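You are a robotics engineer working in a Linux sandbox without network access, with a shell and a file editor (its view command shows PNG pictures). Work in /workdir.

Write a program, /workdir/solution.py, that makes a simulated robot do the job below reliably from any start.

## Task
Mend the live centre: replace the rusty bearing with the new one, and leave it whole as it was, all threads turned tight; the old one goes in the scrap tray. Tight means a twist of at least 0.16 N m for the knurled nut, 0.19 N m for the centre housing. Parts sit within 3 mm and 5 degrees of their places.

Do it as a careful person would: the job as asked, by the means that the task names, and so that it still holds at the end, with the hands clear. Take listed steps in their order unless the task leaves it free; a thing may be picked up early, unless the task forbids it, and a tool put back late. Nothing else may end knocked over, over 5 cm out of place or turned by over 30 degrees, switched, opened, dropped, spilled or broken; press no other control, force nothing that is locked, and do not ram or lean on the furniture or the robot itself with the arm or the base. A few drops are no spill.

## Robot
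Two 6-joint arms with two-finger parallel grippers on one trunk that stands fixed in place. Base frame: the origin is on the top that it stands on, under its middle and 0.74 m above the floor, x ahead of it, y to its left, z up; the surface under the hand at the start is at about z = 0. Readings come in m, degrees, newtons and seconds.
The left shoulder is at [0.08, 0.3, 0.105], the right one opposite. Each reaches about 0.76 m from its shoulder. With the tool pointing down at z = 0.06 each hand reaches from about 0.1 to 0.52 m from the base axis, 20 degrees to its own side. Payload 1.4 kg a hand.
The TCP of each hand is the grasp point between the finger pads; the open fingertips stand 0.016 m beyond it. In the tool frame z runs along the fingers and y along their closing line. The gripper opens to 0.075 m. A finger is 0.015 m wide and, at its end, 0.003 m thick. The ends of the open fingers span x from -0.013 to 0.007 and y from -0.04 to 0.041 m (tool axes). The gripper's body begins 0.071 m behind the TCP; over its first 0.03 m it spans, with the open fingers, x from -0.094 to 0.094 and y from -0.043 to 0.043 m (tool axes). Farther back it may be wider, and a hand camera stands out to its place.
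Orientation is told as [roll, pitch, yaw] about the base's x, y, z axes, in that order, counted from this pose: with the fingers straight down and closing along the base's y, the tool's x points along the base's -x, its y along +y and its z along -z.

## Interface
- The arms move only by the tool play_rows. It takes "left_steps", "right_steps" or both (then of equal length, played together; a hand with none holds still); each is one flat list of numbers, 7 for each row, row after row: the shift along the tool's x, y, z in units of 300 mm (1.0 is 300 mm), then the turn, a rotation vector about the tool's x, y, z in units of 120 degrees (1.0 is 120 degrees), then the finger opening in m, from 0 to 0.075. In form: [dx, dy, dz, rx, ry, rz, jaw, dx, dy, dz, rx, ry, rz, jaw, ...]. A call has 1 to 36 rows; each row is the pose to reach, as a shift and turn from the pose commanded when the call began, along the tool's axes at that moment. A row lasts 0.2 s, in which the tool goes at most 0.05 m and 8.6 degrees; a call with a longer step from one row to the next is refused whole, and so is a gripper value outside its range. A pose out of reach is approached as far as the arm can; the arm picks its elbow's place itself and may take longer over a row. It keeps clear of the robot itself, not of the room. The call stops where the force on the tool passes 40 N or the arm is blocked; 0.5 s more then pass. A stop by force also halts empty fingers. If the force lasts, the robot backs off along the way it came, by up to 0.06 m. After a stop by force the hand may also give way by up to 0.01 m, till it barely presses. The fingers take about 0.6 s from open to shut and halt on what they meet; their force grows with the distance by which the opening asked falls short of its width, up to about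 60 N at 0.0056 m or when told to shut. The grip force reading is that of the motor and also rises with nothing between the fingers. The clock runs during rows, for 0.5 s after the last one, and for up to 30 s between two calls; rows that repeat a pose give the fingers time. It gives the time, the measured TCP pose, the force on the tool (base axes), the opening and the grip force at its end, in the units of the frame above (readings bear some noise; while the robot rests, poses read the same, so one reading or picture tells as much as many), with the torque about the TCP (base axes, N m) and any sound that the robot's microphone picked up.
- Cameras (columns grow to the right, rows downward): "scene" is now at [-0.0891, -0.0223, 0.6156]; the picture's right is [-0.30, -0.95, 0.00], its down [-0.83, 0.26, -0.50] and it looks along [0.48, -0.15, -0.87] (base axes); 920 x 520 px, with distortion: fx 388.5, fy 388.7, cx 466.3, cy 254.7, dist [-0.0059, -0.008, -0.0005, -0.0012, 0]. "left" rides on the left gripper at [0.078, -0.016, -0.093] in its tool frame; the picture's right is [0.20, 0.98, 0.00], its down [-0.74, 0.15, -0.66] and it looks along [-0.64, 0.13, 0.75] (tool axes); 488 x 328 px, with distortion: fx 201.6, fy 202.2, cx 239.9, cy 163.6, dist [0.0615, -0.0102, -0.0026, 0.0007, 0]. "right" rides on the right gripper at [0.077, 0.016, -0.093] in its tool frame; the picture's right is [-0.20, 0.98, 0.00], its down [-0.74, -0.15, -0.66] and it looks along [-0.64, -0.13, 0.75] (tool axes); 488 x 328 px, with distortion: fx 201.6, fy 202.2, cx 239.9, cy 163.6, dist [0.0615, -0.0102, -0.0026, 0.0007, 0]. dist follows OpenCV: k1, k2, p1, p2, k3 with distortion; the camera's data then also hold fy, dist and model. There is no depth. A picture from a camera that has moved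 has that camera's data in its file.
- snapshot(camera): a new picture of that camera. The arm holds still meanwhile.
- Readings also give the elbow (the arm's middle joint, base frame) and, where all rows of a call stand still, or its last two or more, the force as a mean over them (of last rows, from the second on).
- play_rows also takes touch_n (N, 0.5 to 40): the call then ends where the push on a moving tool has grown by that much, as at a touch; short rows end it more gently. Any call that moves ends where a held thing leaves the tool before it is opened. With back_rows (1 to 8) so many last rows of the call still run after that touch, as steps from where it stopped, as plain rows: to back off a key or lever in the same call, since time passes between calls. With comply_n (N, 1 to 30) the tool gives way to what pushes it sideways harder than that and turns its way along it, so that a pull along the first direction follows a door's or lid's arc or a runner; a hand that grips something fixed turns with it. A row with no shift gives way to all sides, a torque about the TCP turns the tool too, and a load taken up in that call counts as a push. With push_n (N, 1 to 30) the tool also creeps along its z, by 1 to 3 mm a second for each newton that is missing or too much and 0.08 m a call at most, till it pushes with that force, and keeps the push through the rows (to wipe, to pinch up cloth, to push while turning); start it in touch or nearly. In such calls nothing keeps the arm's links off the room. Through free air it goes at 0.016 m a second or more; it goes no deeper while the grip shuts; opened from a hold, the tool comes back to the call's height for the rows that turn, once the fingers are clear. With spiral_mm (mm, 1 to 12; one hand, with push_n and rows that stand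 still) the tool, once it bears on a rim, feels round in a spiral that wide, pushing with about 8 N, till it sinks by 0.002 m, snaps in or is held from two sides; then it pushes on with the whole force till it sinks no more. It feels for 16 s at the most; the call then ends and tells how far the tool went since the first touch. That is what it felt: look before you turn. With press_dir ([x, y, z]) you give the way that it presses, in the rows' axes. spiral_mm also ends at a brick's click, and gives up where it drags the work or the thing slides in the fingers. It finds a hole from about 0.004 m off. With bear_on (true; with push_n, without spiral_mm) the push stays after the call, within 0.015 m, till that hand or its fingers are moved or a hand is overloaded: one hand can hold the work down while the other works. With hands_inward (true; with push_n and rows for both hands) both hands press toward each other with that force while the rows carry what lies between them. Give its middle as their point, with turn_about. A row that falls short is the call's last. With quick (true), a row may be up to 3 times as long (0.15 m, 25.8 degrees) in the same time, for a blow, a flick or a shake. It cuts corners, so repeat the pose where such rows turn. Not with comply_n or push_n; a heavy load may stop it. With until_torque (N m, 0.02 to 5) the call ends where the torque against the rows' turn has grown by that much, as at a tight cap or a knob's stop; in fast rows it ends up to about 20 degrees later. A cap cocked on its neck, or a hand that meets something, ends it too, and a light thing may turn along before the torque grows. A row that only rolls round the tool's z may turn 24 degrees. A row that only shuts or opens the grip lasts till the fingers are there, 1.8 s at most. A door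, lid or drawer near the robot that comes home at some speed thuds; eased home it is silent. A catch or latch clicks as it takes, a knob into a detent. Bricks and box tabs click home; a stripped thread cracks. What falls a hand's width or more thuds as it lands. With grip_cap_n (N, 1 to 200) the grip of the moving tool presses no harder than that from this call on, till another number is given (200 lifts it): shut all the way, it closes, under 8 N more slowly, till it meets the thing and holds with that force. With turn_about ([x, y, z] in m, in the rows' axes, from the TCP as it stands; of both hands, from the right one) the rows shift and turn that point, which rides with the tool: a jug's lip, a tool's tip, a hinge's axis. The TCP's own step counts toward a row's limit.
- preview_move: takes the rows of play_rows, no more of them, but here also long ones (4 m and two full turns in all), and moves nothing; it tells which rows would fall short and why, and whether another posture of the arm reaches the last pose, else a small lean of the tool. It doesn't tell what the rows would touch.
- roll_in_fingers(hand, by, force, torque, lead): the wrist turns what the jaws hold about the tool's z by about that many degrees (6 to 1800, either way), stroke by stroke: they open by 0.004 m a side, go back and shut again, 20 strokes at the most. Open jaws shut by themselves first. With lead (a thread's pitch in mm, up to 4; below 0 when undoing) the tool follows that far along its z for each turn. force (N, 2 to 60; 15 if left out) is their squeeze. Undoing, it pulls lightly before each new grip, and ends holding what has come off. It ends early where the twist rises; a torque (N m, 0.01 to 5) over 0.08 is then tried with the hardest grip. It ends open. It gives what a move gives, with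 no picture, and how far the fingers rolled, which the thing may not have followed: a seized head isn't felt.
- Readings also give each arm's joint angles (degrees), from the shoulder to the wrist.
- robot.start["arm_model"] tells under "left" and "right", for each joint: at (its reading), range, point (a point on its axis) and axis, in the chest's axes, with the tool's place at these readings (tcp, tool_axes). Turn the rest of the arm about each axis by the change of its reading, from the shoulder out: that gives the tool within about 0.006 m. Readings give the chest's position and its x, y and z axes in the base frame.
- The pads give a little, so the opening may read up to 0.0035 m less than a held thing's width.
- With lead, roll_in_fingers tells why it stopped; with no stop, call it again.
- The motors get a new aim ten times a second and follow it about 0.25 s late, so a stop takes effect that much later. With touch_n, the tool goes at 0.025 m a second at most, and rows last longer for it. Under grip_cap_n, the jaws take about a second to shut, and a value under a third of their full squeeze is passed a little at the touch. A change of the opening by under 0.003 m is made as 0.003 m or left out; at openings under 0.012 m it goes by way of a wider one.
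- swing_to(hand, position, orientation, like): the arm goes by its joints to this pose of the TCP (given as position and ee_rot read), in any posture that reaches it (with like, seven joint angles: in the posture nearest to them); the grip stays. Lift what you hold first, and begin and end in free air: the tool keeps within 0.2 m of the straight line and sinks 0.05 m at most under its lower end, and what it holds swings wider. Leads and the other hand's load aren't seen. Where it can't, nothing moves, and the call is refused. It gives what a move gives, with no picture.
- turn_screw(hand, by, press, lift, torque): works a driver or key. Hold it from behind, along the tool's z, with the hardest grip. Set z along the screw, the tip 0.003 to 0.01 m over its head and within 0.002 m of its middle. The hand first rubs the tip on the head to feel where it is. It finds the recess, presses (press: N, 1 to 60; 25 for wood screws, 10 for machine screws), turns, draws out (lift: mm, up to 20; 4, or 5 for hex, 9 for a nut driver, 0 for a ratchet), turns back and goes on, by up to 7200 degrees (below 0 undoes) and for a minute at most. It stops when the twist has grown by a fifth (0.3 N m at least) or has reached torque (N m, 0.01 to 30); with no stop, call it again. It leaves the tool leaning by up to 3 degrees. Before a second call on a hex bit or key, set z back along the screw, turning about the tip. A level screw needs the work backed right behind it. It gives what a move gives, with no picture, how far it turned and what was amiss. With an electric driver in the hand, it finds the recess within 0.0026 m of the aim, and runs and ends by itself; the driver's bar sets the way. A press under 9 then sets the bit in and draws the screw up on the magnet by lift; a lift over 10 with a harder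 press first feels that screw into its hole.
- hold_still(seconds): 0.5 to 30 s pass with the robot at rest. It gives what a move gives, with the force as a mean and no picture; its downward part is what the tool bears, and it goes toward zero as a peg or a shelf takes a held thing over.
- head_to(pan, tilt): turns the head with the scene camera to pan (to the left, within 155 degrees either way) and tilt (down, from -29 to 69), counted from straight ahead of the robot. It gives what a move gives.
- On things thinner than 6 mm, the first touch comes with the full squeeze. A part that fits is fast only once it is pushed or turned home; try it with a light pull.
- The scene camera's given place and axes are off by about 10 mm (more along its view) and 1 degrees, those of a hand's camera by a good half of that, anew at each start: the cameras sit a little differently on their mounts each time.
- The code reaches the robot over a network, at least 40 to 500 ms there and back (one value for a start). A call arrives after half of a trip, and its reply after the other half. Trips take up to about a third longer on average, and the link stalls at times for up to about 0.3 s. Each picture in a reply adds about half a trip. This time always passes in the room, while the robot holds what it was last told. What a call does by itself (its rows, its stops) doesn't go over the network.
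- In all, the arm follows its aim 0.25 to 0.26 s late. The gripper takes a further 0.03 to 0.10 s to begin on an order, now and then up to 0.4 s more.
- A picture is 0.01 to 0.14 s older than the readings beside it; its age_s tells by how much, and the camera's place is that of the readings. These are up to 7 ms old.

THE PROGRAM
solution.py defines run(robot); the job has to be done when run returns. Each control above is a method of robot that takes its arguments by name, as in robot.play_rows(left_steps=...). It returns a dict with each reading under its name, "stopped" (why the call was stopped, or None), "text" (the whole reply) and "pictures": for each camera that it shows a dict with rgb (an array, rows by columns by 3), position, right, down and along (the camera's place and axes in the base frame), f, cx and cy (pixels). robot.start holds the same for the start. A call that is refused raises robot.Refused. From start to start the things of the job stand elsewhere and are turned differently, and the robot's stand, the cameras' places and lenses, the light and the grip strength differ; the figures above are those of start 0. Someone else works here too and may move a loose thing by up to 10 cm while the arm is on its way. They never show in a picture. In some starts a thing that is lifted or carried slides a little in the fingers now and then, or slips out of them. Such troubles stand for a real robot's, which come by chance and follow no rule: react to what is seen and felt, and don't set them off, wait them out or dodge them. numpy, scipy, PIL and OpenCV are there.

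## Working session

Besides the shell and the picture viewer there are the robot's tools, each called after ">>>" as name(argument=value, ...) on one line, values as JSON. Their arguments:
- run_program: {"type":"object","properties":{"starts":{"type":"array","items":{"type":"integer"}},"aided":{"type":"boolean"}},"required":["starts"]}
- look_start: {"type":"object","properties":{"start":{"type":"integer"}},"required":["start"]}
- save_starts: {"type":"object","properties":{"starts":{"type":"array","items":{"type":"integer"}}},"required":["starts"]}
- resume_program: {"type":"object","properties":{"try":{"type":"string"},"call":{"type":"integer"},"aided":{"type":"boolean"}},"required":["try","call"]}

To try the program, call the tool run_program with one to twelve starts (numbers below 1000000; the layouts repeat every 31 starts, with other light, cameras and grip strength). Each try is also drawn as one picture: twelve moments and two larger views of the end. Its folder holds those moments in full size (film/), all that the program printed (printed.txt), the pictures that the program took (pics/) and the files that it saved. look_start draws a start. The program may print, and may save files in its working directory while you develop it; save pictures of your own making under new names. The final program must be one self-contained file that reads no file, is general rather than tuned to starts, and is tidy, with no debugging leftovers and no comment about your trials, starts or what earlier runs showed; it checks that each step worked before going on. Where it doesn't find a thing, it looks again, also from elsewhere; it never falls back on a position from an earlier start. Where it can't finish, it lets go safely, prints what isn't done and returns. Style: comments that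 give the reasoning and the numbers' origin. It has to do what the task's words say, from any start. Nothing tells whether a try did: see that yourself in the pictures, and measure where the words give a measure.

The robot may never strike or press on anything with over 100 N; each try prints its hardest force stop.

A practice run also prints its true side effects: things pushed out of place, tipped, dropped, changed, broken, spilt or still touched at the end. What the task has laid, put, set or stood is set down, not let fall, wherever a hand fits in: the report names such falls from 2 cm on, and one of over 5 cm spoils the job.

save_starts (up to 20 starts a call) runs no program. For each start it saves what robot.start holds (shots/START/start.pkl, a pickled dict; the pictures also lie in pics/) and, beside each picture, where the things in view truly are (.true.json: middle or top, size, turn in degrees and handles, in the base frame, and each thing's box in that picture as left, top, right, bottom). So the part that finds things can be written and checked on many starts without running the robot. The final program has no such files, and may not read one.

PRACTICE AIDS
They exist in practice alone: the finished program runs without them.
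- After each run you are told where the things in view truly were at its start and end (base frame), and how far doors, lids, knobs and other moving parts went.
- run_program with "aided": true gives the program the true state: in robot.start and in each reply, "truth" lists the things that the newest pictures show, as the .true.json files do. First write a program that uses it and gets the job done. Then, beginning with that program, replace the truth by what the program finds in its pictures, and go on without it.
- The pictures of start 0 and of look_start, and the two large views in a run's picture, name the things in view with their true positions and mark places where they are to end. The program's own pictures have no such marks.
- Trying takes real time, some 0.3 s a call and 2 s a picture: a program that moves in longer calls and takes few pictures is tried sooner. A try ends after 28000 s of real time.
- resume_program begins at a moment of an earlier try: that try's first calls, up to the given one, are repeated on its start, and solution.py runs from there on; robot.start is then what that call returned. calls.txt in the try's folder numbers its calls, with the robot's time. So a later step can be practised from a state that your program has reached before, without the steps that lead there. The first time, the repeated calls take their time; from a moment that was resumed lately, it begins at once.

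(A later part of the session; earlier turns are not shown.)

```bash
cd /workdir; for s in 6 22 30; do echo "######## $s"; awk '/=== knurled nut: turn_over/{c++} c>=2' runs/051_start$s/out.txt | sed -n '1,/RESULT first/p' | grep -v "snapshot\|  held \|  grasp" | cut -c1-190; done
```

```text
######## 6
=== knurled nut: turn_over
    #85 t=193.2 play_ r n=11 p=[272.8, -325.8, 70.9] e=[1.0, -1.8, 35.9] F=[-0.8, 0.9, 0.3] Tz=0.0 o=0.029 g=11.7 
        T knurled nut [0.272, -0.327, 0.065] tilt 2 z [0.059, 0.072]
    #86 t=194.9 play_ r n=5 p=[269.9, -327.5, 24.0] e=[0.7, -1.7, 36.0] F=[0.3, 1.1, 1.1] Tz=0.0 o=0.029 g=12.2 
        T knurled nut [0.269, -0.327, 0.018] tilt 2 z [0.012, 0.025]
    #87 t=196.6 play_ r n=5 p=[268.2, -327.5, 14.6] e=[0.9, -1.4, 35.9] F=[-0.7, 4.5, 14.0] Tz=0.03 o=0.029 g=11.7 
        T knurled nut [0.268, -0.327, 0.01] tilt 2 z [0.003, 0.016]
  touch: over 4.3 depth 5 side [-3.44  1.46]
    #88 t=198.1 play_ r n=3 p=[265.4, -322.3, 15.8] e=[1.4, -1.5, 35.9] F=[1.4, 1.3, 2.5] Tz=0.04 o=0.0429 g=0.1 
        T knurled nut [0.268, -0.328, 0.006] tilt 0 z [0.0, 0.012]
    #89 t=199.3 play_ r n=3 p=[262.5, -321.0, 49.6] e=[0.8, -1.4, 35.6] F=[-0.6, -0.9, -1.4] Tz=0.05 o=0.0429 g=0.1 
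  stance yaw_rel 30 tilt -30 room 12
    #90 t=201.7 play_ r n=6 p=[275.7, -322.6, 35.1] e=[0.2, 27.4, 20.6] F=[-1.3, 0.3, 0.5] Tz=0.04 o=0.0531 g=0.1 
  loose knurled nut [0.91: o0.91 c0.93 t1.00] [0.2647, -0.3287, 0.0041, 0.0061, 0.0119] off [-1.79 -0.15 -0.16] tint [-0.82 -0.37 -0.09]
    #92 t=203.4 play_ r n=3 p=[269.2, -324.1, 22.6] e=[0.9, 28.9, 21.1] F=[0.1, 0.4, 1.5] Tz=-0.07 o=0.0531 g=0.1 
    #93 t=204.8 play_ r n=4 p=[270.7, -324.2, 15.9] e=[0.9, 28.9, 21.2] F=[0.9, 2.9, 6.2] Tz=0.04 o=0.0528 g=0.0 
  touch: over 0.1 depth 5 side [-0.55  0.51]
    #94 t=207.2 play_ r n=3 p=[270.5, -324.4, 16.2] e=[0.5, 28.9, 20.6] F=[0.0, 0.6, 2.7] Tz=0.0 o=0.029 g=30.5 
  taken [-3.43  0.07 20.54]
    #96 t=208.8 play_ r n=3 p=[271.9, -325.1, 43.6] e=[1.0, 28.7, 21.0] F=[0.1, 0.3, -2.0] Tz=0.0 o=0.0294 g=11.9 
        T knurled nut [0.269, -0.328, 0.033] tilt 0 z [0.026, 0.039]
    #97 t=211.1 play_ r n=8 p=[254.9, -343.9, 69.2] e=[0.9, -48.2, 35.6] F=[1.2, 0.4, 1.5] Tz=-0.03 o=0.0294 g=12.6 
        T knurled nut [0.262, -0.336, 0.057] tilt 76 z [0.035, 0.079]
    #98 t=212.6 play_ r n=4 p=[256.2, -340.0, 37.8] e=[1.3, -48.8, 35.3] F=[-0.4, -0.6, 1.3] Tz=-0.02 o=0.0294 g=12.0 
        T knurled nut [0.263, -0.333, 0.025] tilt 77 z [0.003, 0.047]
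    #99 t=214.3 play_ r n=5 p=[261.6, -339.7, 26.2] e=[0.3, -51.0, 36.6] F=[-0.2, 1.1, 4.8] Tz=-0.05 o=0.029 g=11.2 
        T knurled nut [0.27, -0.33, 0.015] tilt 70 z [-0.006, 0.037]
  touch: over 0.9 depth 5 side [4.78 3.79]
    #100 t=215.8 play_ r n=3 p=[262.5, -340.1, 27.3] e=[-0.5, -51.2, 37.2] F=[2.1, -1.8, 0.5] Tz=-0.02 o=0.0439 g=0.1 
        T knurled nut [0.279, -0.323, 0.006] tilt 0 z [0.0, 0.012]
    #101 t=217.1 play_ r n=3 p=[262.3, -339.6, 61.3] e=[-1.2, -51.1, 37.9] F=[0.1, 1.4, -1.4] Tz=0.01 o=0.0439 g=0.0 
  lay flat yaw_rel 50 tilt -15 room 40
    #102 t=220.2 play_ r n=9 p=[277.8, -320.6, 61.6] e=[0.4, 13.5, 41.9] F=[0.8, -0.5, 2.0] Tz=0.02 o=0.0528 g=0.1 
  loose knurled nut [0.91: o0.91 c1.00 t0.94] [0.2768, -0.3249, 0.0012, -0.0016, -0.0013] off [ 1.75  0.98 -0.36] tint [-1.15 -0.35 -0.09]
RESULT first {'name': 'knurled nut', 'centre': [0.279, -0.323, 0.006], 'size': [0.03, 0.03, 0.012], 'yaw': 2.0, 'tilt': 0, 'foot_top_z': [0.0, 0.012]}
######## 22
=== knurled nut: turn_over
    #97 t=234.4 play_ l n=9 p=[215.3, 452.1, 75.0] e=[-0.7, 0.8, 94.2] F=[1.1, 0.6, 0.7] Tz=0.02 o=0.0286 g=13.4 
        T knurled nut [0.209, 0.447, 0.065] tilt 2 z [0.058, 0.071]
    #98 t=236.4 play_ l n=5 p=[216.6, 450.4, 28.2] e=[-0.9, 0.9, 93.4] F=[-0.7, 0.2, 1.3] Tz=0.05 o=0.0286 g=13.0 
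        T knurled nut [0.21, 0.445, 0.018] tilt 2 z [0.012, 0.025]
    #99 t=238.3 play_ l n=5 p=[215.3, 448.6, 17.9] e=[-0.5, 1.4, 93.6] F=[-3.1, 1.6, 11.6] Tz=0.01 o=0.0286 g=13.8 
        T knurled nut [0.209, 0.443, 0.008] tilt 2 z [0.002, 0.015]
  touch: over 2.0 depth 5 side [-2.4  -2.52]
    #100 t=239.9 play_ l n=3 p=[213.3, 449.9, 18.6] e=[-1.2, 1.0, 93.6] F=[2.2, 1.7, -0.1] Tz=0.05 o=0.0439 g=0.0 
        T knurled nut [0.209, 0.443, 0.006] tilt 0 z [0.0, 0.012]
    #101 t=241.4 play_ l n=3 p=[213.2, 446.9, 53.4] e=[-0.7, 1.0, 93.7] F=[-0.7, 0.2, -1.3] Tz=-0.02 o=0.0439 g=0.1 
  stance yaw_rel 0 tilt -30 room 10
    #102 t=244.1 play_ l n=7 p=[221.1, 449.3, 43.7] e=[0.6, 29.4, 49.2] F=[-0.5, -0.6, 0.1] Tz=0.06 o=0.0527 g=0.1 
  loose knurled nut [0.94: o0.94 c1.00 t0.99] [0.2074, 0.445, 0.0023, 0.0066, 0.0015] off [-0.03 -2.31  0.25] tint [-0.84 -0.36 -0.09]
    #104 t=246.3 play_ l n=3 p=[216.5, 446.3, 28.2] e=[1.2, 30.4, 50.3] F=[0.8, -0.4, 1.1] Tz=-0.02 o=0.0527 g=0.1 
    #105 t=248.2 play_ l n=4 p=[215.8, 446.2, 19.9] e=[1.0, 30.4, 50.0] F=[1.6, 0.5, 6.5] Tz=0.05 o=0.0527 g=0.5 
  touch: over -0.5 depth 5 side [-1.8  -2.01]
    #106 t=250.5 play_ l n=3 p=[215.4, 446.3, 20.3] e=[1.0, 30.5, 49.9] F=[1.6, 1.2, 3.4] Tz=0.04 o=0.0289 g=33.6 
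  taken [-6.85  0.29 18.8 ]
    #108 t=252.7 play_ l n=3 p=[215.2, 445.4, 49.7] e=[0.9, 30.2, 49.7] F=[0.3, -0.1, -2.4] Tz=0.02 o=0.0292 g=13.6 
        T knurled nut [0.209, 0.442, 0.035] tilt 0 z [0.029, 0.041]
    #109 t=255.3 play_ l n=8 p=[214.4, 425.9, 60.3] e=[-2.1, -45.1, 93.2] F=[0.8, 1.5, 0.2] Tz=-0.07 o=0.0292 g=13.0 
        T knurled nut [0.21, 0.434, 0.055] tilt 76 z [0.034, 0.077]
    #110 t=257.1 play_ l n=4 p=[213.6, 429.4, 29.3] e=[-3.1, -45.7, 95.2] F=[-0.5, -1.3, 1.2] Tz=-0.03 o=0.0292 g=13.1 
        T knurled nut [0.21, 0.437, 0.025] tilt 77 z [0.003, 0.046]
    #111 t=259.1 play_ l n=5 p=[214.7, 434.6, 18.9] e=[-2.5, -48.0, 94.0] F=[-0.5, -2.1, 8.0] Tz=0.05 o=0.0292 g=13.0 
        T knurled nut [0.21, 0.443, 0.016] tilt 79 z [-0.006, 0.037]
  touch: over 1.7 depth 5 side [-0.85  5.4 ]
    #112 t=260.8 play_ l n=3 p=[214.6, 435.6, 21.2] e=[-4.5, -48.4, 95.6] F=[1.2, -0.6, 0.2] Tz=0.01 o=0.0432 g=0.0 
        T knurled nut [0.208, 0.44, 0.015] tilt 90 z [-0.006, 0.036]
    #113 t=262.2 play_ l n=3 p=[215.0, 433.0, 57.0] e=[-5.3, -48.4, 96.2] F=[-0.7, 2.0, -1.6] Tz=-0.02 o=0.0432 g=0.0 
  lay flat yaw_rel 40 tilt -15 room 15
    #114 t=265.4 play_ l n=9 p=[215.9, 457.9, 67.3] e=[0.1, 15.9, 90.5] F=[-0.1, 0.7, 0.4] Tz=0.04 o=0.0534 g=0.1 
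  loose knurled nut [0.36: o0.36 c0.56 t0.62] [0.2063, 0.4497, -0.0004, 0.0044, -0.0011] off [-2.65 -5.89 -2.7 ] tint [-0.71 -0.12 -0.04]
  rummage knurled nut [0.73: o0.73 c0.98 t0.96] [0.2061, 0.4432, 0.0006, -1.5606, 0.0154] lean 89
RESULT first {'name': 'knurled nut', 'centre': [0.208, 0.44, 0.015], 'size': [0.03, 0.03, 0.012], 'yaw': -180.0, 'tilt': 90, 'foot_top_z': [-0.006, 0.036]}
######## 30
=== knurled nut: turn_over
    #97 t=209.8 play_ r n=14 p=[226.6, -426.4, 74.1] e=[3.0, 4.4, 22.0] F=[-1.9, 1.6, -2.0] Tz=0.01 o=0.0286 g=13.5 
        T knurled nut [0.224, -0.431, 0.064] tilt 2 z [0.057, 0.07]
    #98 t=211.4 play_ r n=5 p=[225.4, -428.0, 30.2] e=[2.9, 4.5, 22.7] F=[0.9, 0.8, 1.2] Tz=-0.02 o=0.0286 g=13.8 
        T knurled nut [0.223, -0.434, 0.02] tilt 2 z [0.014, 0.027]
    #99 t=213.1 play_ r n=5 p=[221.7, -425.8, 17.5] e=[2.9, 5.0, 21.2] F=[0.2, 0.9, 9.9] Tz=0.05 o=0.0286 g=13.7 
        T knurled nut [0.219, -0.431, 0.007] tilt 2 z [0.001, 0.014]
  touch: over 0.9 depth 5 side [-4.11  2.72]
    #100 t=214.6 play_ r n=3 p=[223.3, -425.8, 18.3] e=[1.7, 4.5, 21.1] F=[2.0, -1.5, 0.0] Tz=0.08 o=0.0436 g=0.0 
        T knurled nut [0.22, -0.432, 0.006] tilt 0 z [0.0, 0.012]
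    #101 t=215.9 play_ r n=3 p=[221.3, -425.2, 53.0] e=[2.1, 4.4, 21.3] F=[0.5, 0.4, -2.5] Tz=-0.01 o=0.0436 g=0.1 
  stance yaw_rel 0 tilt -30 room 9
    #102 t=219.0 play_ r n=9 p=[231.5, -431.1, 49.1] e=[-1.7, 32.2, -38.0] F=[0.8, -0.7, 1.0] Tz=0.08 o=0.0526 g=0.0 
  loose knurled nut [0.94: o0.94 c0.99 t0.97] [0.2209, -0.4322, 0.0027, -0.0097, 0.0003] off [ 0.2  -0.11  1.78] tint [-0.6  -0.36 -0.08]
    #104 t=220.5 play_ r n=3 p=[227.7, -428.3, 37.3] e=[-1.8, 34.9, -38.3] F=[-0.6, -0.6, 0.3] Tz=0.06 o=0.0526 g=0.1 
    #105 t=221.7 play_ r n=3 p=[229.6, -429.8, 36.9] e=[-2.0, 34.4, -38.5] F=[-3.3, 1.9, 0.2] Tz=0.06 o=0.0526 g=0.1 
    #106 t=223.2 play_ r n=4 p=[230.1, -429.2, 29.2] e=[-1.7, 34.9, -38.2] F=[2.0, -4.6, 6.1] Tz=-0.14 o=0.0524 g=0.2 
  touch: over 0.2 depth 5 side [-1.19 -1.01]
    #107 t=225.2 play_ r n=3 p=[229.0, -429.3, 29.0] e=[-0.4, 35.0, -37.7] F=[1.5, -0.1, 4.3] Tz=0.05 o=0.0283 g=31.1 
  taken [-3.55 -0.35 20.05]
    #109 t=226.7 play_ r n=3 p=[225.7, -426.6, 55.4] e=[-1.6, 33.0, -38.2] F=[1.0, -1.2, -1.4] Tz=0.0 o=0.0286 g=13.7 
        T knurled nut [0.217, -0.43, 0.032] tilt 2 z [0.026, 0.039]
    #110 t=229.8 play_ r n=9 p=[214.9, -425.5, 60.3] e=[6.7, -44.7, 16.5] F=[1.3, 0.7, 0.5] Tz=-0.07 o=0.0286 g=13.7 
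        T knurled nut [0.213, -0.436, 0.054] tilt 76 z [0.035, 0.074]
    #111 t=231.2 play_ r n=4 p=[215.5, -427.1, 30.8] e=[5.4, -45.0, 18.0] F=[1.0, 0.3, 1.8] Tz=-0.02 o=0.0286 g=13.6 
        T knurled nut [0.215, -0.437, 0.026] tilt 76 z [0.006, 0.045]
    #112 t=232.9 play_ r n=5 p=[217.7, -423.6, 19.7] e=[7.2, -46.6, 15.7] F=[-2.5, -0.3, 9.9] Tz=0.01 o=0.0286 g=13.5 
        T knurled nut [0.218, -0.434, 0.015] tilt 78 z [-0.004, 0.035]
  touch: over 1.5 depth 5 side [1.59 1.37]
    #113 t=234.3 play_ r n=3 p=[219.0, -423.6, 21.7] e=[5.0, -46.7, 17.5] F=[-0.7, -2.7, 0.2] Tz=0.0 o=0.0436 g=0.1 
        T knurled nut [0.217, -0.439, 0.015] tilt 90 z [-0.006, 0.036]
    #114 t=235.6 play_ r n=3 p=[218.2, -421.1, 56.5] e=[5.4, -46.7, 17.2] F=[0.8, 0.4, -2.4] Tz=-0.02 o=0.0436 g=0.2 
  lay flat yaw_rel 65 tilt -15 room 41
    #115 t=238.4 play_ r n=9 p=[232.2, -427.1, 69.7] e=[3.2, 19.2, 29.0] F=[-0.2, -0.4, 1.4] Tz=-0.05 o=0.0526 g=0.1 
  loose knurled nut [0.39: o0.39 c0.56 t0.70] [0.2163, -0.4409, -0.0002, 0.0039, 0.0038] off [-10.49  -7.43  -2.07] tint [-0.9  -0.2  -0.06]
  rummage knurled nut [0.78: o0.78 c0.99 t0.95] [0.2165, -0.4397, 0.0011, -0.5009, 1.4699] lean 89
RESULT first {'name': 'knurled nut', 'centre': [0.217, -0.439, 0.015], 'size': [0.03, 0.03, 0.012], 'yaw': -71.0, 'tilt': 90, 'foot_top_z': [-0.006, 0.036]}
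```

```bash
cd /workdir; for s in 19; do echo "######## $s"; awk '/=== knurled nut: turn_over/{c++} c>=2' runs/051_start$s/out.txt | sed -n '1,150p' | grep -v "snapshot" | cut -c1-190; done
```

```text
######## 19
=== knurled nut: turn_over
    #91 t=203.3 play_ r n=16 p=[242.1, -271.5, 229.9] e=[-17.6, -9.5, 88.7] F=[0.9, 1.2, 1.7] Tz=0.04 o=0.0091 g=0.1 ['stopped in row 6 (right hand): the held thing left the tool; the comman
        T new bearing [0.008, -0.108, 0.006] tilt 0 z [0.0, 0.011]
        T knurled nut [0.034, -0.12, 0.015] tilt 83 z [-0.004, 0.035]
        T leaflet [0.308, 0.048, 0.133] tilt 0 z [0.0, 0.265]
PRINT Knurled nut: the knurled nut slipped out; trying again.
=== knurled nut: turn_over
    #92 t=204.2 swing r n=0 p=[242.2, -270.9, 229.5] e=[-17.5, -9.6, 88.7] F=[-0.4, -0.1, 0.2] Tz=0.02 o=0.0 g=41.0 
        T knurled nut [0.034, -0.118, 0.015] tilt 90 z [-0.004, 0.033]
    #93 t=205.7 play_ r n=3 p=[240.9, -272.4, 230.4] e=[-18.1, -15.1, 89.5] F=[0.4, 0.2, 2.1] Tz=-0.08 o=0.0209 g=0.1 
    #94 t=206.9 head_ r n=0 p=[240.9, -272.4, 230.3] e=[-18.1, -15.1, 89.5] F=[0.3, 0.9, 1.6] Tz=-0.06 o=0.0209 g=0.1 
  feet [1.00: o1.00 c0.92 t1.00] [-0.0021, -0.0008, -0.0028, -0.0043, -0.0003, 0.0012]
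PRINT Looking for the knurled nut.
        T black distance ring [0.212, -0.155, 0.093] tilt 0 z [0.089, 0.097]
  spy knurled nut [0.84: o0.84 c0.83 t0.82] [0.0289, -0.1078, 0.0005, -0.0] tint [-0.95 -0.24 -0.07]
=== knurled nut: turn_over
  stance yaw_rel -95 tilt 0 room 7
    #97 t=211.3 play_ r n=10 p=[28.3, -108.8, 48.7] e=[0.6, 1.4, 4.1] F=[0.9, -0.3, 1.5] Tz=0.04 o=0.0471 g=0.0 
  loose knurled nut [0.33: o0.33 c0.57 t0.79] [0.0401, -0.1188, 0.0013, 0.0005, -0.0047] off [ 11.18 -11.01   0.74] tint [-0.96 -0.28 -0.07]
  rummage knurled nut [0.79: o0.79 c0.95 t0.83] [0.0363, -0.1195, 0.0, 1.3645, 0.783] lean 90
=== knurled nut: turn_over
  lay flat yaw_rel 25 tilt 10 room -1
  hook yaw_rel 90 tilt -30 room 13
    #99 t=219.7 play_ r n=18 p=[16.1, -126.3, 59.7] e=[-0.8, 28.5, -174.0] F=[0.2, 0.3, 1.0] Tz=0.01 o=0.0 g=5.2 
        T new bearing [0.005, -0.104, 0.006] tilt 0 z [0.0, 0.011]
        T knurled nut [0.032, -0.112, 0.012] tilt 153 z [-0.002, 0.025]
  loose knurled nut [0.54: o0.54 c0.86 t0.99] [0.036, -0.1144, 0.0017, -0.0036, 0.0016] off [-0.31  5.1   1.69] tint [-0.7  -0.35 -0.09]
  rummage knurled nut [0.88: o0.88 c0.99 t0.99] [0.0349, -0.1141, 0.0034, 0.2272, 0.2398] lean 19
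    #101 t=221.9 play_ r n=5 p=[32.1, -117.3, 46.0] e=[-0.4, 28.5, -173.3] F=[-0.6, 0.4, 1.1] Tz=-0.06 o=0.0 g=5.0 
    #102 t=223.2 play_ r n=3 p=[31.7, -115.2, 46.3] e=[-0.9, 28.4, -173.6] F=[0.3, -2.0, 0.0] Tz=-0.05 o=0.0 g=4.8 
    #103 t=224.7 play_ r n=4 p=[36.2, -115.7, 36.2] e=[-0.2, 29.5, -173.2] F=[-0.6, -0.5, 3.6] Tz=-0.02 o=0.0 g=5.4 
        T knurled nut [0.035, -0.112, 0.011] tilt 156 z [-0.002, 0.024]
  touch: over -1.5 depth 5 side [ 4.85 -0.5 ]
    #104 t=226.6 play_ r n=6 p=[71.6, -136.3, 33.7] e=[-0.6, 29.5, -173.4] F=[-2.9, 0.3, -0.6] Tz=-0.06 o=0.0 g=5.1 
        T knurled nut [0.04, -0.115, 0.006] tilt 180 z [0.0, 0.012]
    #105 t=227.9 play_ r n=3 p=[72.2, -136.1, 63.8] e=[-1.6, 29.4, -174.4] F=[0.1, 0.0, -2.4] Tz=0.05 o=0.0 g=4.9 
=== knurled nut: turn_over
  stance yaw_rel -40 tilt 0 room 21
    #106 t=232.8 play_ r n=16 p=[67.7, -133.3, 45.5] e=[1.0, 0.4, 46.2] F=[-0.6, -0.2, 2.5] Tz=0.06 o=0.0479 g=0.0 
  loose knurled nut [0.87: o0.87 c0.96 t0.98] [0.0411, -0.1148, -0.0001, -0.0075, 0.0089] off [-28.43  19.27  -0.1 ] tint [-0.7  -0.37 -0.09]
=== knurled nut: turn_over
  stance yaw_rel -105 tilt 0 room 16
    #108 t=235.6 play_ r n=6 p=[40.2, -116.0, 44.4] e=[0.1, 1.6, -9.6] F=[-1.2, 0.3, 1.2] Tz=0.06 o=0.0479 g=0.0 
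  loose knurled nut [0.76: o0.76 c0.84 t0.95] [0.0427, -0.1167, -0.0003, 0.0004, -0.0004] off [ 1.65 -1.89 -0.16] tint [-1.08 -0.35 -0.09]
  rummage knurled nut [0.86: o0.86 c0.99 t0.95] [0.0425, -0.1166, -0.001, 0.0312, 0.0849] lean 5
    #110 t=237.4 play_ r n=3 p=[38.1, -116.3, 22.3] e=[0.3, 1.7, -10.1] F=[0.1, -0.2, 0.8] Tz=0.06 o=0.0479 g=0.0 
    #111 t=238.7 play_ r n=3 p=[41.1, -116.4, 23.3] e=[0.7, 1.2, -9.6] F=[-0.6, 0.1, -1.5] Tz=-0.07 o=0.0479 g=0.0 
    #112 t=240.2 play_ r n=4 p=[39.1, -115.7, 19.4] e=[0.4, 1.5, -9.5] F=[3.8, -3.0, 15.8] Tz=0.14 o=0.0479 g=0.2 
  touch: over 2.7 depth 5 side [ 0.72 -0.45]
    #113 t=242.3 play_ r n=3 p=[38.9, -116.8, 19.9] e=[0.3, 1.5, -9.5] F=[2.2, -0.1, 2.2] Tz=0.07 o=0.0289 g=31.6 
        T knurled nut [0.039, -0.117, 0.006] tilt 180 z [0.0, 0.012]
  held knurled nut [0.88: o0.88 c0.95 t0.83] [-0.0015, -0.0001, -0.0005, 0.0, 0.0012, -0.0] tint [-1.35 -0.35 -0.09]
  taken [ 0.88 -0.1  18.56]
    #115 t=243.8 play_ r n=3 p=[40.4, -118.2, 49.9] e=[0.8, 1.5, -9.4] F=[-1.5, 1.5, -2.9] Tz=-0.05 o=0.0293 g=12.7 
        T knurled nut [0.039, -0.117, 0.036] tilt 179 z [0.029, 0.042]
=== knurled nut: turn_over
    #116 t=247.7 play_ r n=13 p=[256.9, -391.0, 76.4] e=[0.1, 0.1, -40.2] F=[-0.2, -0.6, 1.4] Tz=-0.02 o=0.0293 g=12.4 
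        T knurled nut [0.254, -0.39, 0.066] tilt 180 z [0.06, 0.072]
    #117 t=249.4 play_ r n=5 p=[258.0, -389.3, 31.1] e=[0.4, 0.2, -40.1] F=[-0.2, -0.9, 1.3] Tz=0.01 o=0.0293 g=12.7 
        T knurled nut [0.255, -0.389, 0.021] tilt 180 z [0.015, 0.027]
    #118 t=251.1 play_ r n=5 p=[256.6, -388.3, 16.1] e=[0.3, 0.7, -40.1] F=[0.2, -2.8, 7.7] Tz=-0.02 o=0.0293 g=13.2 
        T knurled nut [0.253, -0.388, 0.006] tilt 180 z [0.0, 0.012]
  touch: over 0.6 depth 5 side [-1.27 -0.34]
    #119 t=252.6 play_ r n=3 p=[255.1, -391.1, 16.3] e=[0.1, 0.7, -40.1] F=[0.4, -0.1, 3.1] Tz=-0.1 o=0.0433 g=0.0 
    #120 t=253.9 play_ r n=3 p=[255.9, -391.7, 51.3] e=[0.4, 0.6, -40.0] F=[-0.2, 0.6, -2.8] Tz=-0.04 o=0.0433 g=0.0 
  stance yaw_rel 30 tilt -30 room 8
    #121 t=256.4 play_ r n=7 p=[264.8, -388.0, 42.5] e=[0.1, 29.0, 4.6] F=[-0.4, -0.3, 2.3] Tz=-0.06 o=0.0532 g=0.1 
  loose knurled nut [0.88: o0.88 c0.99 t0.99] [0.2502, -0.3888, 0.0047, -0.0006, 0.0028] off [-3.35  1.5   4.13] tint [-0.81 -0.36 -0.09]
    #123 t=258.1 play_ r n=3 p=[257.6, -386.2, 28.8] e=[0.3, 30.2, 4.7] F=[-0.2, -0.2, 0.7] Tz=0.01 o=0.0532 g=0.0 
    #124 t=259.3 play_ r n=3 p=[261.1, -386.4, 28.8] e=[0.1, 29.7, 4.2] F=[-3.1, 0.1, 0.9] Tz=0.09 o=0.0532 g=0.1 
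    #125 t=260.6 play_ r n=3 p=[259.1, -385.6, 27.3] e=[0.8, 29.9, 4.9] F=[0.4, 0.2, 1.2] Tz=-0.03 o=0.0532 g=0.2 
    #126 t=262.1 play_ r n=4 p=[257.5, -385.9, 18.7] e=[0.5, 30.2, 4.8] F=[2.7, -0.5, 6.9] Tz=-0.07 o=0.0532 g=0.1 
  touch: over 0.2 depth 5 side [-1.02  0.33]
    #127 t=264.2 play_ r n=3 p=[257.1, -386.3, 19.1] e=[0.1, 30.3, 4.6] F=[0.2, -1.0, 3.2] Tz=-0.05 o=0.0281 g=30.4 
  held knurled nut [0.75: o0.75 c0.91 t0.98] [0.0004, -0.0003, -0.0, -0.0006, -0.0004, 0.0] tint [-0.94 -0.36 -0.08]
  taken [-5.15 -0.34 19.74]
    #129 t=265.8 play_ r n=3 p=[258.7, -386.2, 46.1] e=[0.8, 30.1, 5.0] F=[0.9, 0.6, -2.6] Tz=-0.02 o=0.0285 g=12.8 
        T knurled nut [0.255, -0.387, 0.032] tilt 180 z [0.026, 0.039]
    #130 t=269.4 play_ r n=12 p=[240.8, -376.1, 67.3] e=[1.0, -47.7, -40.7] F=[1.1, 1.3, 0.1] Tz=-0.05 o=0.0285 g=11.9 
        T knurled nut [0.247, -0.382, 0.06] tilt 102 z [0.041, 0.079]
    #131 t=270.8 play_ r n=4 p=[239.5, -376.2, 31.1] e=[0.3, -46.6, -39.9] F=[-0.3, 1.3, 1.7] Tz=-0.05 o=0.0285 g=11.9 
        T knurled nut [0.247, -0.382, 0.025] tilt 103 z [0.006, 0.044]
    #132 t=272.5 play_ r n=5 p=[246.2, -379.0, 20.4] e=[0.8, -48.3, -40.7] F=[-1.5, 0.3, 4.5] Tz=0.0 o=0.0285 g=12.3 
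        T knurled nut [0.253, -0.386, 0.015] tilt 101 z [-0.004, 0.034]
  touch: over 0.3 depth 5 side [ 3.14 -3.  ]
    #133 t=274.0 play_ r n=3 p=[246.8, -380.2, 22.1] e=[2.2, -48.6, -42.2] F=[1.8, 0.6, 1.0] Tz=-0.02 o=0.0437 g=0.0 
        T knurled nut [0.247, -0.389, 0.015] tilt 90 z [-0.004, 0.033]
    #134 t=275.3 play_ r n=3 p=[246.6, -380.6, 56.9] e=[1.9, -49.1, -42.1] F=[0.0, -0.8, -1.9] Tz=0.04 o=0.0437 g=0.0 
        T knurled nut [0.246, -0.391, 0.015] tilt 90 z [-0.004, 0.034]
  lay flat yaw_rel -10 tilt -15 room 35
    #135 t=278.4 play_ r n=9 p=[261.4, -391.2, 61.6] e=[0.2, 15.7, -35.7] F=[-1.3, 0.4, 0.6] Tz=0.08 o=0.0524 g=0.0 
  loose knurled nut [0.30: o0.30 c0.51 t0.71] [0.2444, -0.3925, 0.0005, 0.0032, -0.0026] off [-13.73   0.75  -0.09] tint [-0.7  -0.15 -0.04]
  rummage knurled nut [0.70: o0.70 c0.98 t0.95] [0.2448, -0.3914, 0.0029, 1.0074, 1.18] lean 89
RESULT first {'name': 'knurled nut', 'centre': [0.246, -0.391, 0.015], 'size': [0.03, 0.03, 0.012], 'yaw': 50.0, 'tilt': 90, 'foot_top_z': [-0.004, 0.034]}
    #138 t=280.4 head_ r n=0 p=[261.1, -390.7, 61.7] e=[0.2, 15.9, -35.8] F=[-2.6, -0.4, 0.3] Tz=0.05 o=0.0524 g=0.0 
  feet [1.00: o1.00 c0.92 t1.00] [-0.0021, -0.0007, -0.0029, -0.0041, -0.0003, 0.0011]
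=== knurled nut: mount
  lay flat yaw_rel -15 tilt 10 room 35
    #140 t=283.1 play_ r n=6 p=[244.5, -385.4, 64.7] e=[0.2, -9.3, -41.7] F=[-1.3, -1.8, 1.9] Tz=0.05 o=0.0486 g=0.0 
  loose knurled nut [0.45: o0.45 c0.94 t0.80] [0.2524, -0.3985, 0.0009, 0.0018, 0.0067] off [ 7.64 -7.18 -1.99] tint [-1.08 -0.27 -0.07]
  rummage knurled nut [0.88: o0.88 c0.91 t0.76] [0.2471, -0.3924, 0.0009, 0.9411, 1.1871] lean 87
    #142 t=285.5 play_ r n=5 p=[247.0, -387.6, 43.3] e=[0.5, -9.7, -41.8] F=[-0.3, 0.7, 2.2] Tz=-0.04 o=0.0486 g=0.1 
    #143 t=287.2 play_ r n=5 p=[245.6, -389.5, 21.2] e=[0.6, -9.2, -41.9] F=[0.1, 0.3, 1.7] Tz=-0.01 o=0.0486 g=0.1 
    #144 t=289.3 play_ r n=3 p=[245.7, -389.4, 21.0] e=[0.6, -9.2, -41.8] F=[0.0, 1.2, 3.3] Tz=-0.05 o=0.0285 g=31.4 
    #145 t=290.5 play_ r n=3 p=[245.5, -388.8, 60.0] e=[0.6, -9.0, -41.8] F=[-0.2, 0.0, -2.3] Tz=0.0 o=0.0289 g=12.2 
        T knurled nut [0.246, -0.39, 0.053] tilt 90 z [0.035, 0.071]
  stance yaw_rel -75 tilt -34 room -13
PRINT Knurled nut: the hand has no room there; trying again.
=== knurled nut: mount
        T knurled nut [0.244, -0.389, 0.053] tilt 91 z [0.035, 0.072]
  held knurled nut [1.00: o1.00 c0.94 t0.56] [-0.0003, -0.0001, -0.0004, 0.0002, -0.0005, 0.0] tint [-1.32 -0.12 -0.03]
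  grasp [-8.43 -0.09  9.77] level at -83.5
  held est-true mm [ 2.43 -3.31  1.18] tilt est 92.9 true 91
    #147 t=292.1 head_ r n=0 p=[244.4, -388.5, 60.4] e=[0.5, -8.8, -41.8] F=[0.8, 0.7, -2.5] Tz=-0.05 o=0.0289 g=12.2 
  feet [1.00: o1.00 c0.92 t1.00] [-0.0021, -0.0009, -0.0028, -0.0043, -0.0003, 0.0011]
  stance yaw_rel 0 tilt -84 room -1000
PRINT Held like this, the hand has no room there.
  stance yaw_rel -75 tilt -34 room -16
PRINT Knurled nut: the hand has no room there; trying again.
=== knurled nut: mount
  held knurled nut [1.00: o1.00 c0.95 t0.54] [-0.0003, -0.0001, -0.0004, 0.0003, -0.0006, 0.0] tint [-1.33 -0.11 -0.03]
  grasp [-8.42 -0.09  9.76] level at -83.5
  held est-true mm [ 1.44 -3.46  1.43] tilt est 93.0 true 90
    #150 t=294.1 head_ r n=0 p=[244.5, -388.6, 60.6] e=[0.5, -8.8, -41.8] F=[0.6, 0.9, -1.1] Tz=-0.08 o=0.0289 g=12.5 
  feet [1.00: o1.00 c0.92 t1.00] [-0.0021, -0.0008, -0.0028, -0.0042, -0.0003, 0.0012]
  stance yaw_rel 0 tilt -84 room -1000
PRINT Held like this, the hand has no room there.
  stance yaw_rel -75 tilt -34 room -16
PRINT Knurled nut: the hand has no room there; trying again.
=== knurled nut: mount
  held knurled nut [1.00: o1.00 c0.95 t0.55] [-0.0003, -0.0001, -0.0004, 0.0004, -0.0006, 0.0] tint [-1.32 -0.11 -0.03]
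  grasp [-8.41 -0.08  9.77] level at -83.5
```

```bash
cd /workdir; for s in 3 9; do echo "######## $s"; awk '/=== knurled nut: turn_over/{c++} c>=2' runs/051_start$s/out.txt | grep "T knurled\|PRINT\|===\|lay flat\|RESULT\|dipped\|pull:\|rummage\|touch" | awk '/T knurled/{t=$8; if (t-last<12 && last-t<12) next; last=t} {print}' | cut -c1-150; done
```

```text
######## 3
=== knurled nut: turn_over
  touch: over -0.2 depth 5 side [-1.51  1.28]
  touch: over -0.3 depth 5 side [-1.72  0.2 ]
        T knurled nut [0.299, 0.055, 0.057] tilt 76 z [0.037, 0.076]
  touch: over 0.0 depth 5 side [-1.72 -2.37]
        T knurled nut [0.3, 0.053, 0.015] tilt 90 z [-0.003, 0.033]
  lay flat yaw_rel -40 tilt -15 room 39
  rummage knurled nut [0.70: o0.70 c0.96 t0.98] [0.2983, 0.0527, 0.0024, 1.5458, -0.0623] lean 89
        T knurled nut [0.193, -0.029, 0.057] tilt 134 z [0.04, 0.074]
  touch: over 4.8 depth 5 side [ 1.31 -3.32]
        T knurled nut [0.196, -0.028, 0.006] tilt 180 z [0.0, 0.012]
RESULT first {'name': 'knurled nut', 'centre': [0.196, -0.028, 0.006], 'size': [0.03, 0.03, 0.012], 'yaw': 107.0, 'tilt': 180, 'foot_top_z': [0.0, 0.0
=== knurled nut: mount
  touch: over 2.0 depth 5 side [0.02 0.17]
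=== knurled nut: mount
  dipped to [-1.88  1.1  -8.63]
  pull: rose 6.4
PRINT The knurled nut did not go on; trying again.
  dipped to [-1.12  1.27 -7.95]
  pull: rose 6.1
PRINT The knurled nut did not go on; trying again.
  touch: over -1.2 depth 5 side [-1.13 -0.18]
  touch: over -0.8 depth 5 side [-0.23  0.37]
        T knurled nut [0.301, 0.054, 0.06] tilt 103 z [0.044, 0.077]
  touch: over -0.6 depth 5 side [ 0.47 -2.82]
        T knurled nut [0.3, 0.053, 0.015] tilt 90 z [-0.002, 0.032]
  lay flat yaw_rel -40 tilt -15 room 38
  rummage knurled nut [0.78: o0.78 c0.96 t0.98] [0.2973, 0.0541, 0.0028, -1.5877, 0.0827] lean 89
=== knurled nut: mount
  lay flat yaw_rel -40 tilt 10 room 43
  rummage knurled nut [0.93: o0.93 c0.92 t0.74] [0.2982, 0.0516, -0.0002, -1.6225, 0.1185] lean 87
        T knurled nut [0.198, -0.037, 0.06] tilt 130 z [0.042, 0.079]
  touch: over 0.9 depth 5 side [0.15 0.51]
        T knurled nut [0.196, -0.035, 0.006] tilt 180 z [0.0, 0.012]
=== knurled nut: mount
  touch: over 1.6 depth 5 side [0.22 0.52]
=== knurled nut: mount
  dipped to [-1.13  0.9  -7.85]
  pull: rose 5.8
PRINT The knurled nut did not go on; trying again.
  dipped to [-0.96  1.77 -8.82]
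  pull: rose 8.0
PRINT The knurled nut did not go on; trying again.
  touch: over -1.7 depth 5 side [-2.15  0.27]
  touch: over -0.3 depth 5 side [0.11 1.28]
        T knurled nut [0.301, 0.053, 0.059] tilt 103 z [0.038, 0.079]
  touch: over -0.5 depth 5 side [-0.77 -2.44]
        T knurled nut [0.295, 0.052, 0.015] tilt 90 z [-0.001, 0.031]
  lay flat yaw_rel -40 tilt -15 room 39
  rummage knurled nut [0.75: o0.75 c0.95 t0.98] [0.2936, 0.0539, 0.0031, 1.5479, -0.0728] lean 89
=== knurled nut: mount
  lay flat yaw_rel -40 tilt 10 room 40
  rummage knurled nut [0.90: o0.90 c0.92 t0.75] [0.2941, 0.0509, -0.0002, -1.6187, 0.1064] lean 87
        T knurled nut [0.194, -0.031, 0.062] tilt 132 z [0.046, 0.078]
  touch: over -0.4 depth 5 side [-0.7 -0.8]
        T knurled nut [0.205, -0.034, 0.006] tilt 180 z [0.0, 0.012]
=== knurled nut: mount
  touch: over 1.4 depth 5 side [0.94 1.09]
=== knurled nut: mount
  dipped to [-0.92  1.33 -7.65]
  pull: rose 6.6
PRINT The knurled nut did not go on; trying again.
  dipped to [-1.65  1.37 -8.03]
  pull: rose 8.8
PRINT The knurled nut did not go on; trying again.
  touch: over -1.3 depth 5 side [-1.97 -0.54]
  touch: over -0.3 depth 5 side [ 1.04 -0.58]
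        T knurled nut [0.302, 0.054, 0.06] tilt 103 z [0.04, 0.079]
  touch: over -0.3 depth 5 side [ 0.51 -2.67]
        T knurled nut [0.304, 0.052, 0.015] tilt 90 z [-0.003, 0.033]
  lay flat yaw_rel -40 tilt -15 room 39
  rummage knurled nut [0.70: o0.70 c0.96 t0.98] [0.301, 0.0521, 0.0019, 1.5444, -0.0635] lean 89
        T knurled nut [0.197, -0.033, 0.059] tilt 46 z [0.041, 0.076]
  touch: over 1.4 depth 5 side [ 2.2  -1.18]
        T knurled nut [0.2, -0.033, 0.006] tilt 0 z [0.0, 0.012]
=== knurled nut: mount
  touch: over 2.0 depth 5 side [-0.39 -0.54]
=== knurled nut: mount
  dipped to [-0.6   1.56 -3.45]
  pull: rose 0.3
=== knurled nut: mount
PRINT The knurled nut is tight: it stood a twist of 0.88 N m.
RESULT second {'name': 'knurled nut', 'centre': [0.19, 0.09, 0.121], 'size': [0.03, 0.03, 0.012], 'yaw': -39.0, 'tilt': 0, 'foot_top_z': [0.115, 0.127
######## 9
=== knurled nut: turn_over
  touch: over 1.3 depth 5 side [-2.08 -0.27]
  touch: over 0.7 depth 5 side [-0.92  1.34]
        T knurled nut [0.305, -0.307, 0.057] tilt 77 z [0.035, 0.078]
  touch: over 2.4 depth 5 side [ 6.9  -1.83]
        T knurled nut [0.309, -0.313, 0.015] tilt 90 z [-0.002, 0.032]
  lay flat yaw_rel -25 tilt -15 room 42
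  rummage knurled nut [0.63: o0.63 c0.96 t0.97] [0.3128, -0.3102, 0.0013, 0.8666, 1.2833] lean 89
        T knurled nut [0.12, 0.045, 0.059] tilt 133 z [0.04, 0.078]
  touch: over 0.4 depth 5 side [-1.73  0.93]
        T knurled nut [0.122, 0.038, 0.006] tilt 180 z [0.0, 0.012]
RESULT first {'name': 'knurled nut', 'centre': [0.122, 0.038, 0.006], 'size': [0.03, 0.03, 0.012], 'yaw': 68.0, 'tilt': 180, 'foot_top_z': [0.0, 0.012
=== knurled nut: mount
  touch: over 3.5 depth 5 side [-0.4  -0.09]
=== knurled nut: mount
  dipped to [ 0.05 -0.58 -8.43]
  pull: rose 5.5
PRINT The knurled nut did not go on; trying again.
  dipped to [ 0.74  0.12 -7.63]
  pull: rose 7.0
PRINT The knurled nut did not go on; trying again.
  touch: over -1.2 depth 5 side [-2.39 -0.63]
  touch: over 0.3 depth 5 side [-0.77  0.71]
        T knurled nut [0.304, -0.308, 0.058] tilt 103 z [0.037, 0.079]
  touch: over 3.2 depth 5 side [9.6  0.97]
        T knurled nut [0.312, -0.311, 0.015] tilt 90 z [-0.006, 0.036]
  lay flat yaw_rel -10 tilt -15 room 43
  rummage knurled nut [0.66: o0.66 c0.94 t0.98] [0.3132, -0.3109, 0.002, 0.5064, 1.4606] lean 89
=== knurled nut: mount
  lay flat yaw_rel -10 tilt 10 room 43
  rummage knurled nut [0.83: o0.83 c0.90 t0.76] [0.316, -0.3121, 0.0003, 0.4586, 1.4303] lean 86
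        T knurled nut [0.12, 0.046, 0.062] tilt 131 z [0.043, 0.082]
  touch: over 0.1 depth 5 side [ 1.1 -0.7]
        T knurled nut [0.135, 0.057, 0.006] tilt 180 z [0.0, 0.012]
=== knurled nut: mount
=== knurled nut: mount
  touch: over 4.1 depth 5 side [0.69 1.13]
=== knurled nut: mount
  dipped to [ 0.12 -1.16 -9.02]
  pull: rose 4.9
PRINT The knurled nut did not go on; trying again.
  dipped to [ 0.11 -0.85 -7.74]
  pull: rose 4.4
PRINT The knurled nut did not go on; trying again.
  touch: over -1.4 depth 5 side [-1.69  1.2 ]
  touch: over 0.5 depth 5 side [-0.94  0.99]
        T knurled nut [0.304, -0.31, 0.058] tilt 102 z [0.038, 0.078]
  touch: over 2.7 depth 5 side [9.64 0.13]
        T knurled nut [0.313, -0.313, 0.015] tilt 90 z [-0.004, 0.035]
  lay flat yaw_rel 5 tilt -15 room 35
  rummage knurled nut [0.73: o0.73 c0.98 t0.98] [0.3123, -0.3154, 0.0014, 0.1252, 1.5514] lean 89
=== knurled nut: mount
  lay flat yaw_rel 0 tilt 10 room 46
  rummage knurled nut [0.83: o0.83 c0.90 t0.75] [0.3165, -0.316, -0.0003, 0.1259, 1.4925] lean 86
        T knurled nut [0.121, 0.044, 0.057] tilt 55 z [0.038, 0.077]
  touch: over 1.8 depth 5 side [0.21 5.33]
        T knurled nut [0.119, 0.044, 0.006] tilt 0 z [0.0, 0.012]
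=== knurled nut: mount
  touch: over 4.0 depth 5 side [ 1.39 -1.12]
=== knurled nut: mount
  dipped to [-0.08 -0.59 -3.23]
  pull: rose 0.5
=== knurled nut: mount
PRINT The knurled nut is tight: it stood a twist of 0.39 N m.
RESULT second {'name': 'knurled nut', 'centre': [0.19, -0.06, 0.121], 'size': [0.03, 0.03, 0.012], 'yaw': -13.0, 'tilt': 0, 'foot_top_z': [0.115, 0.12
```

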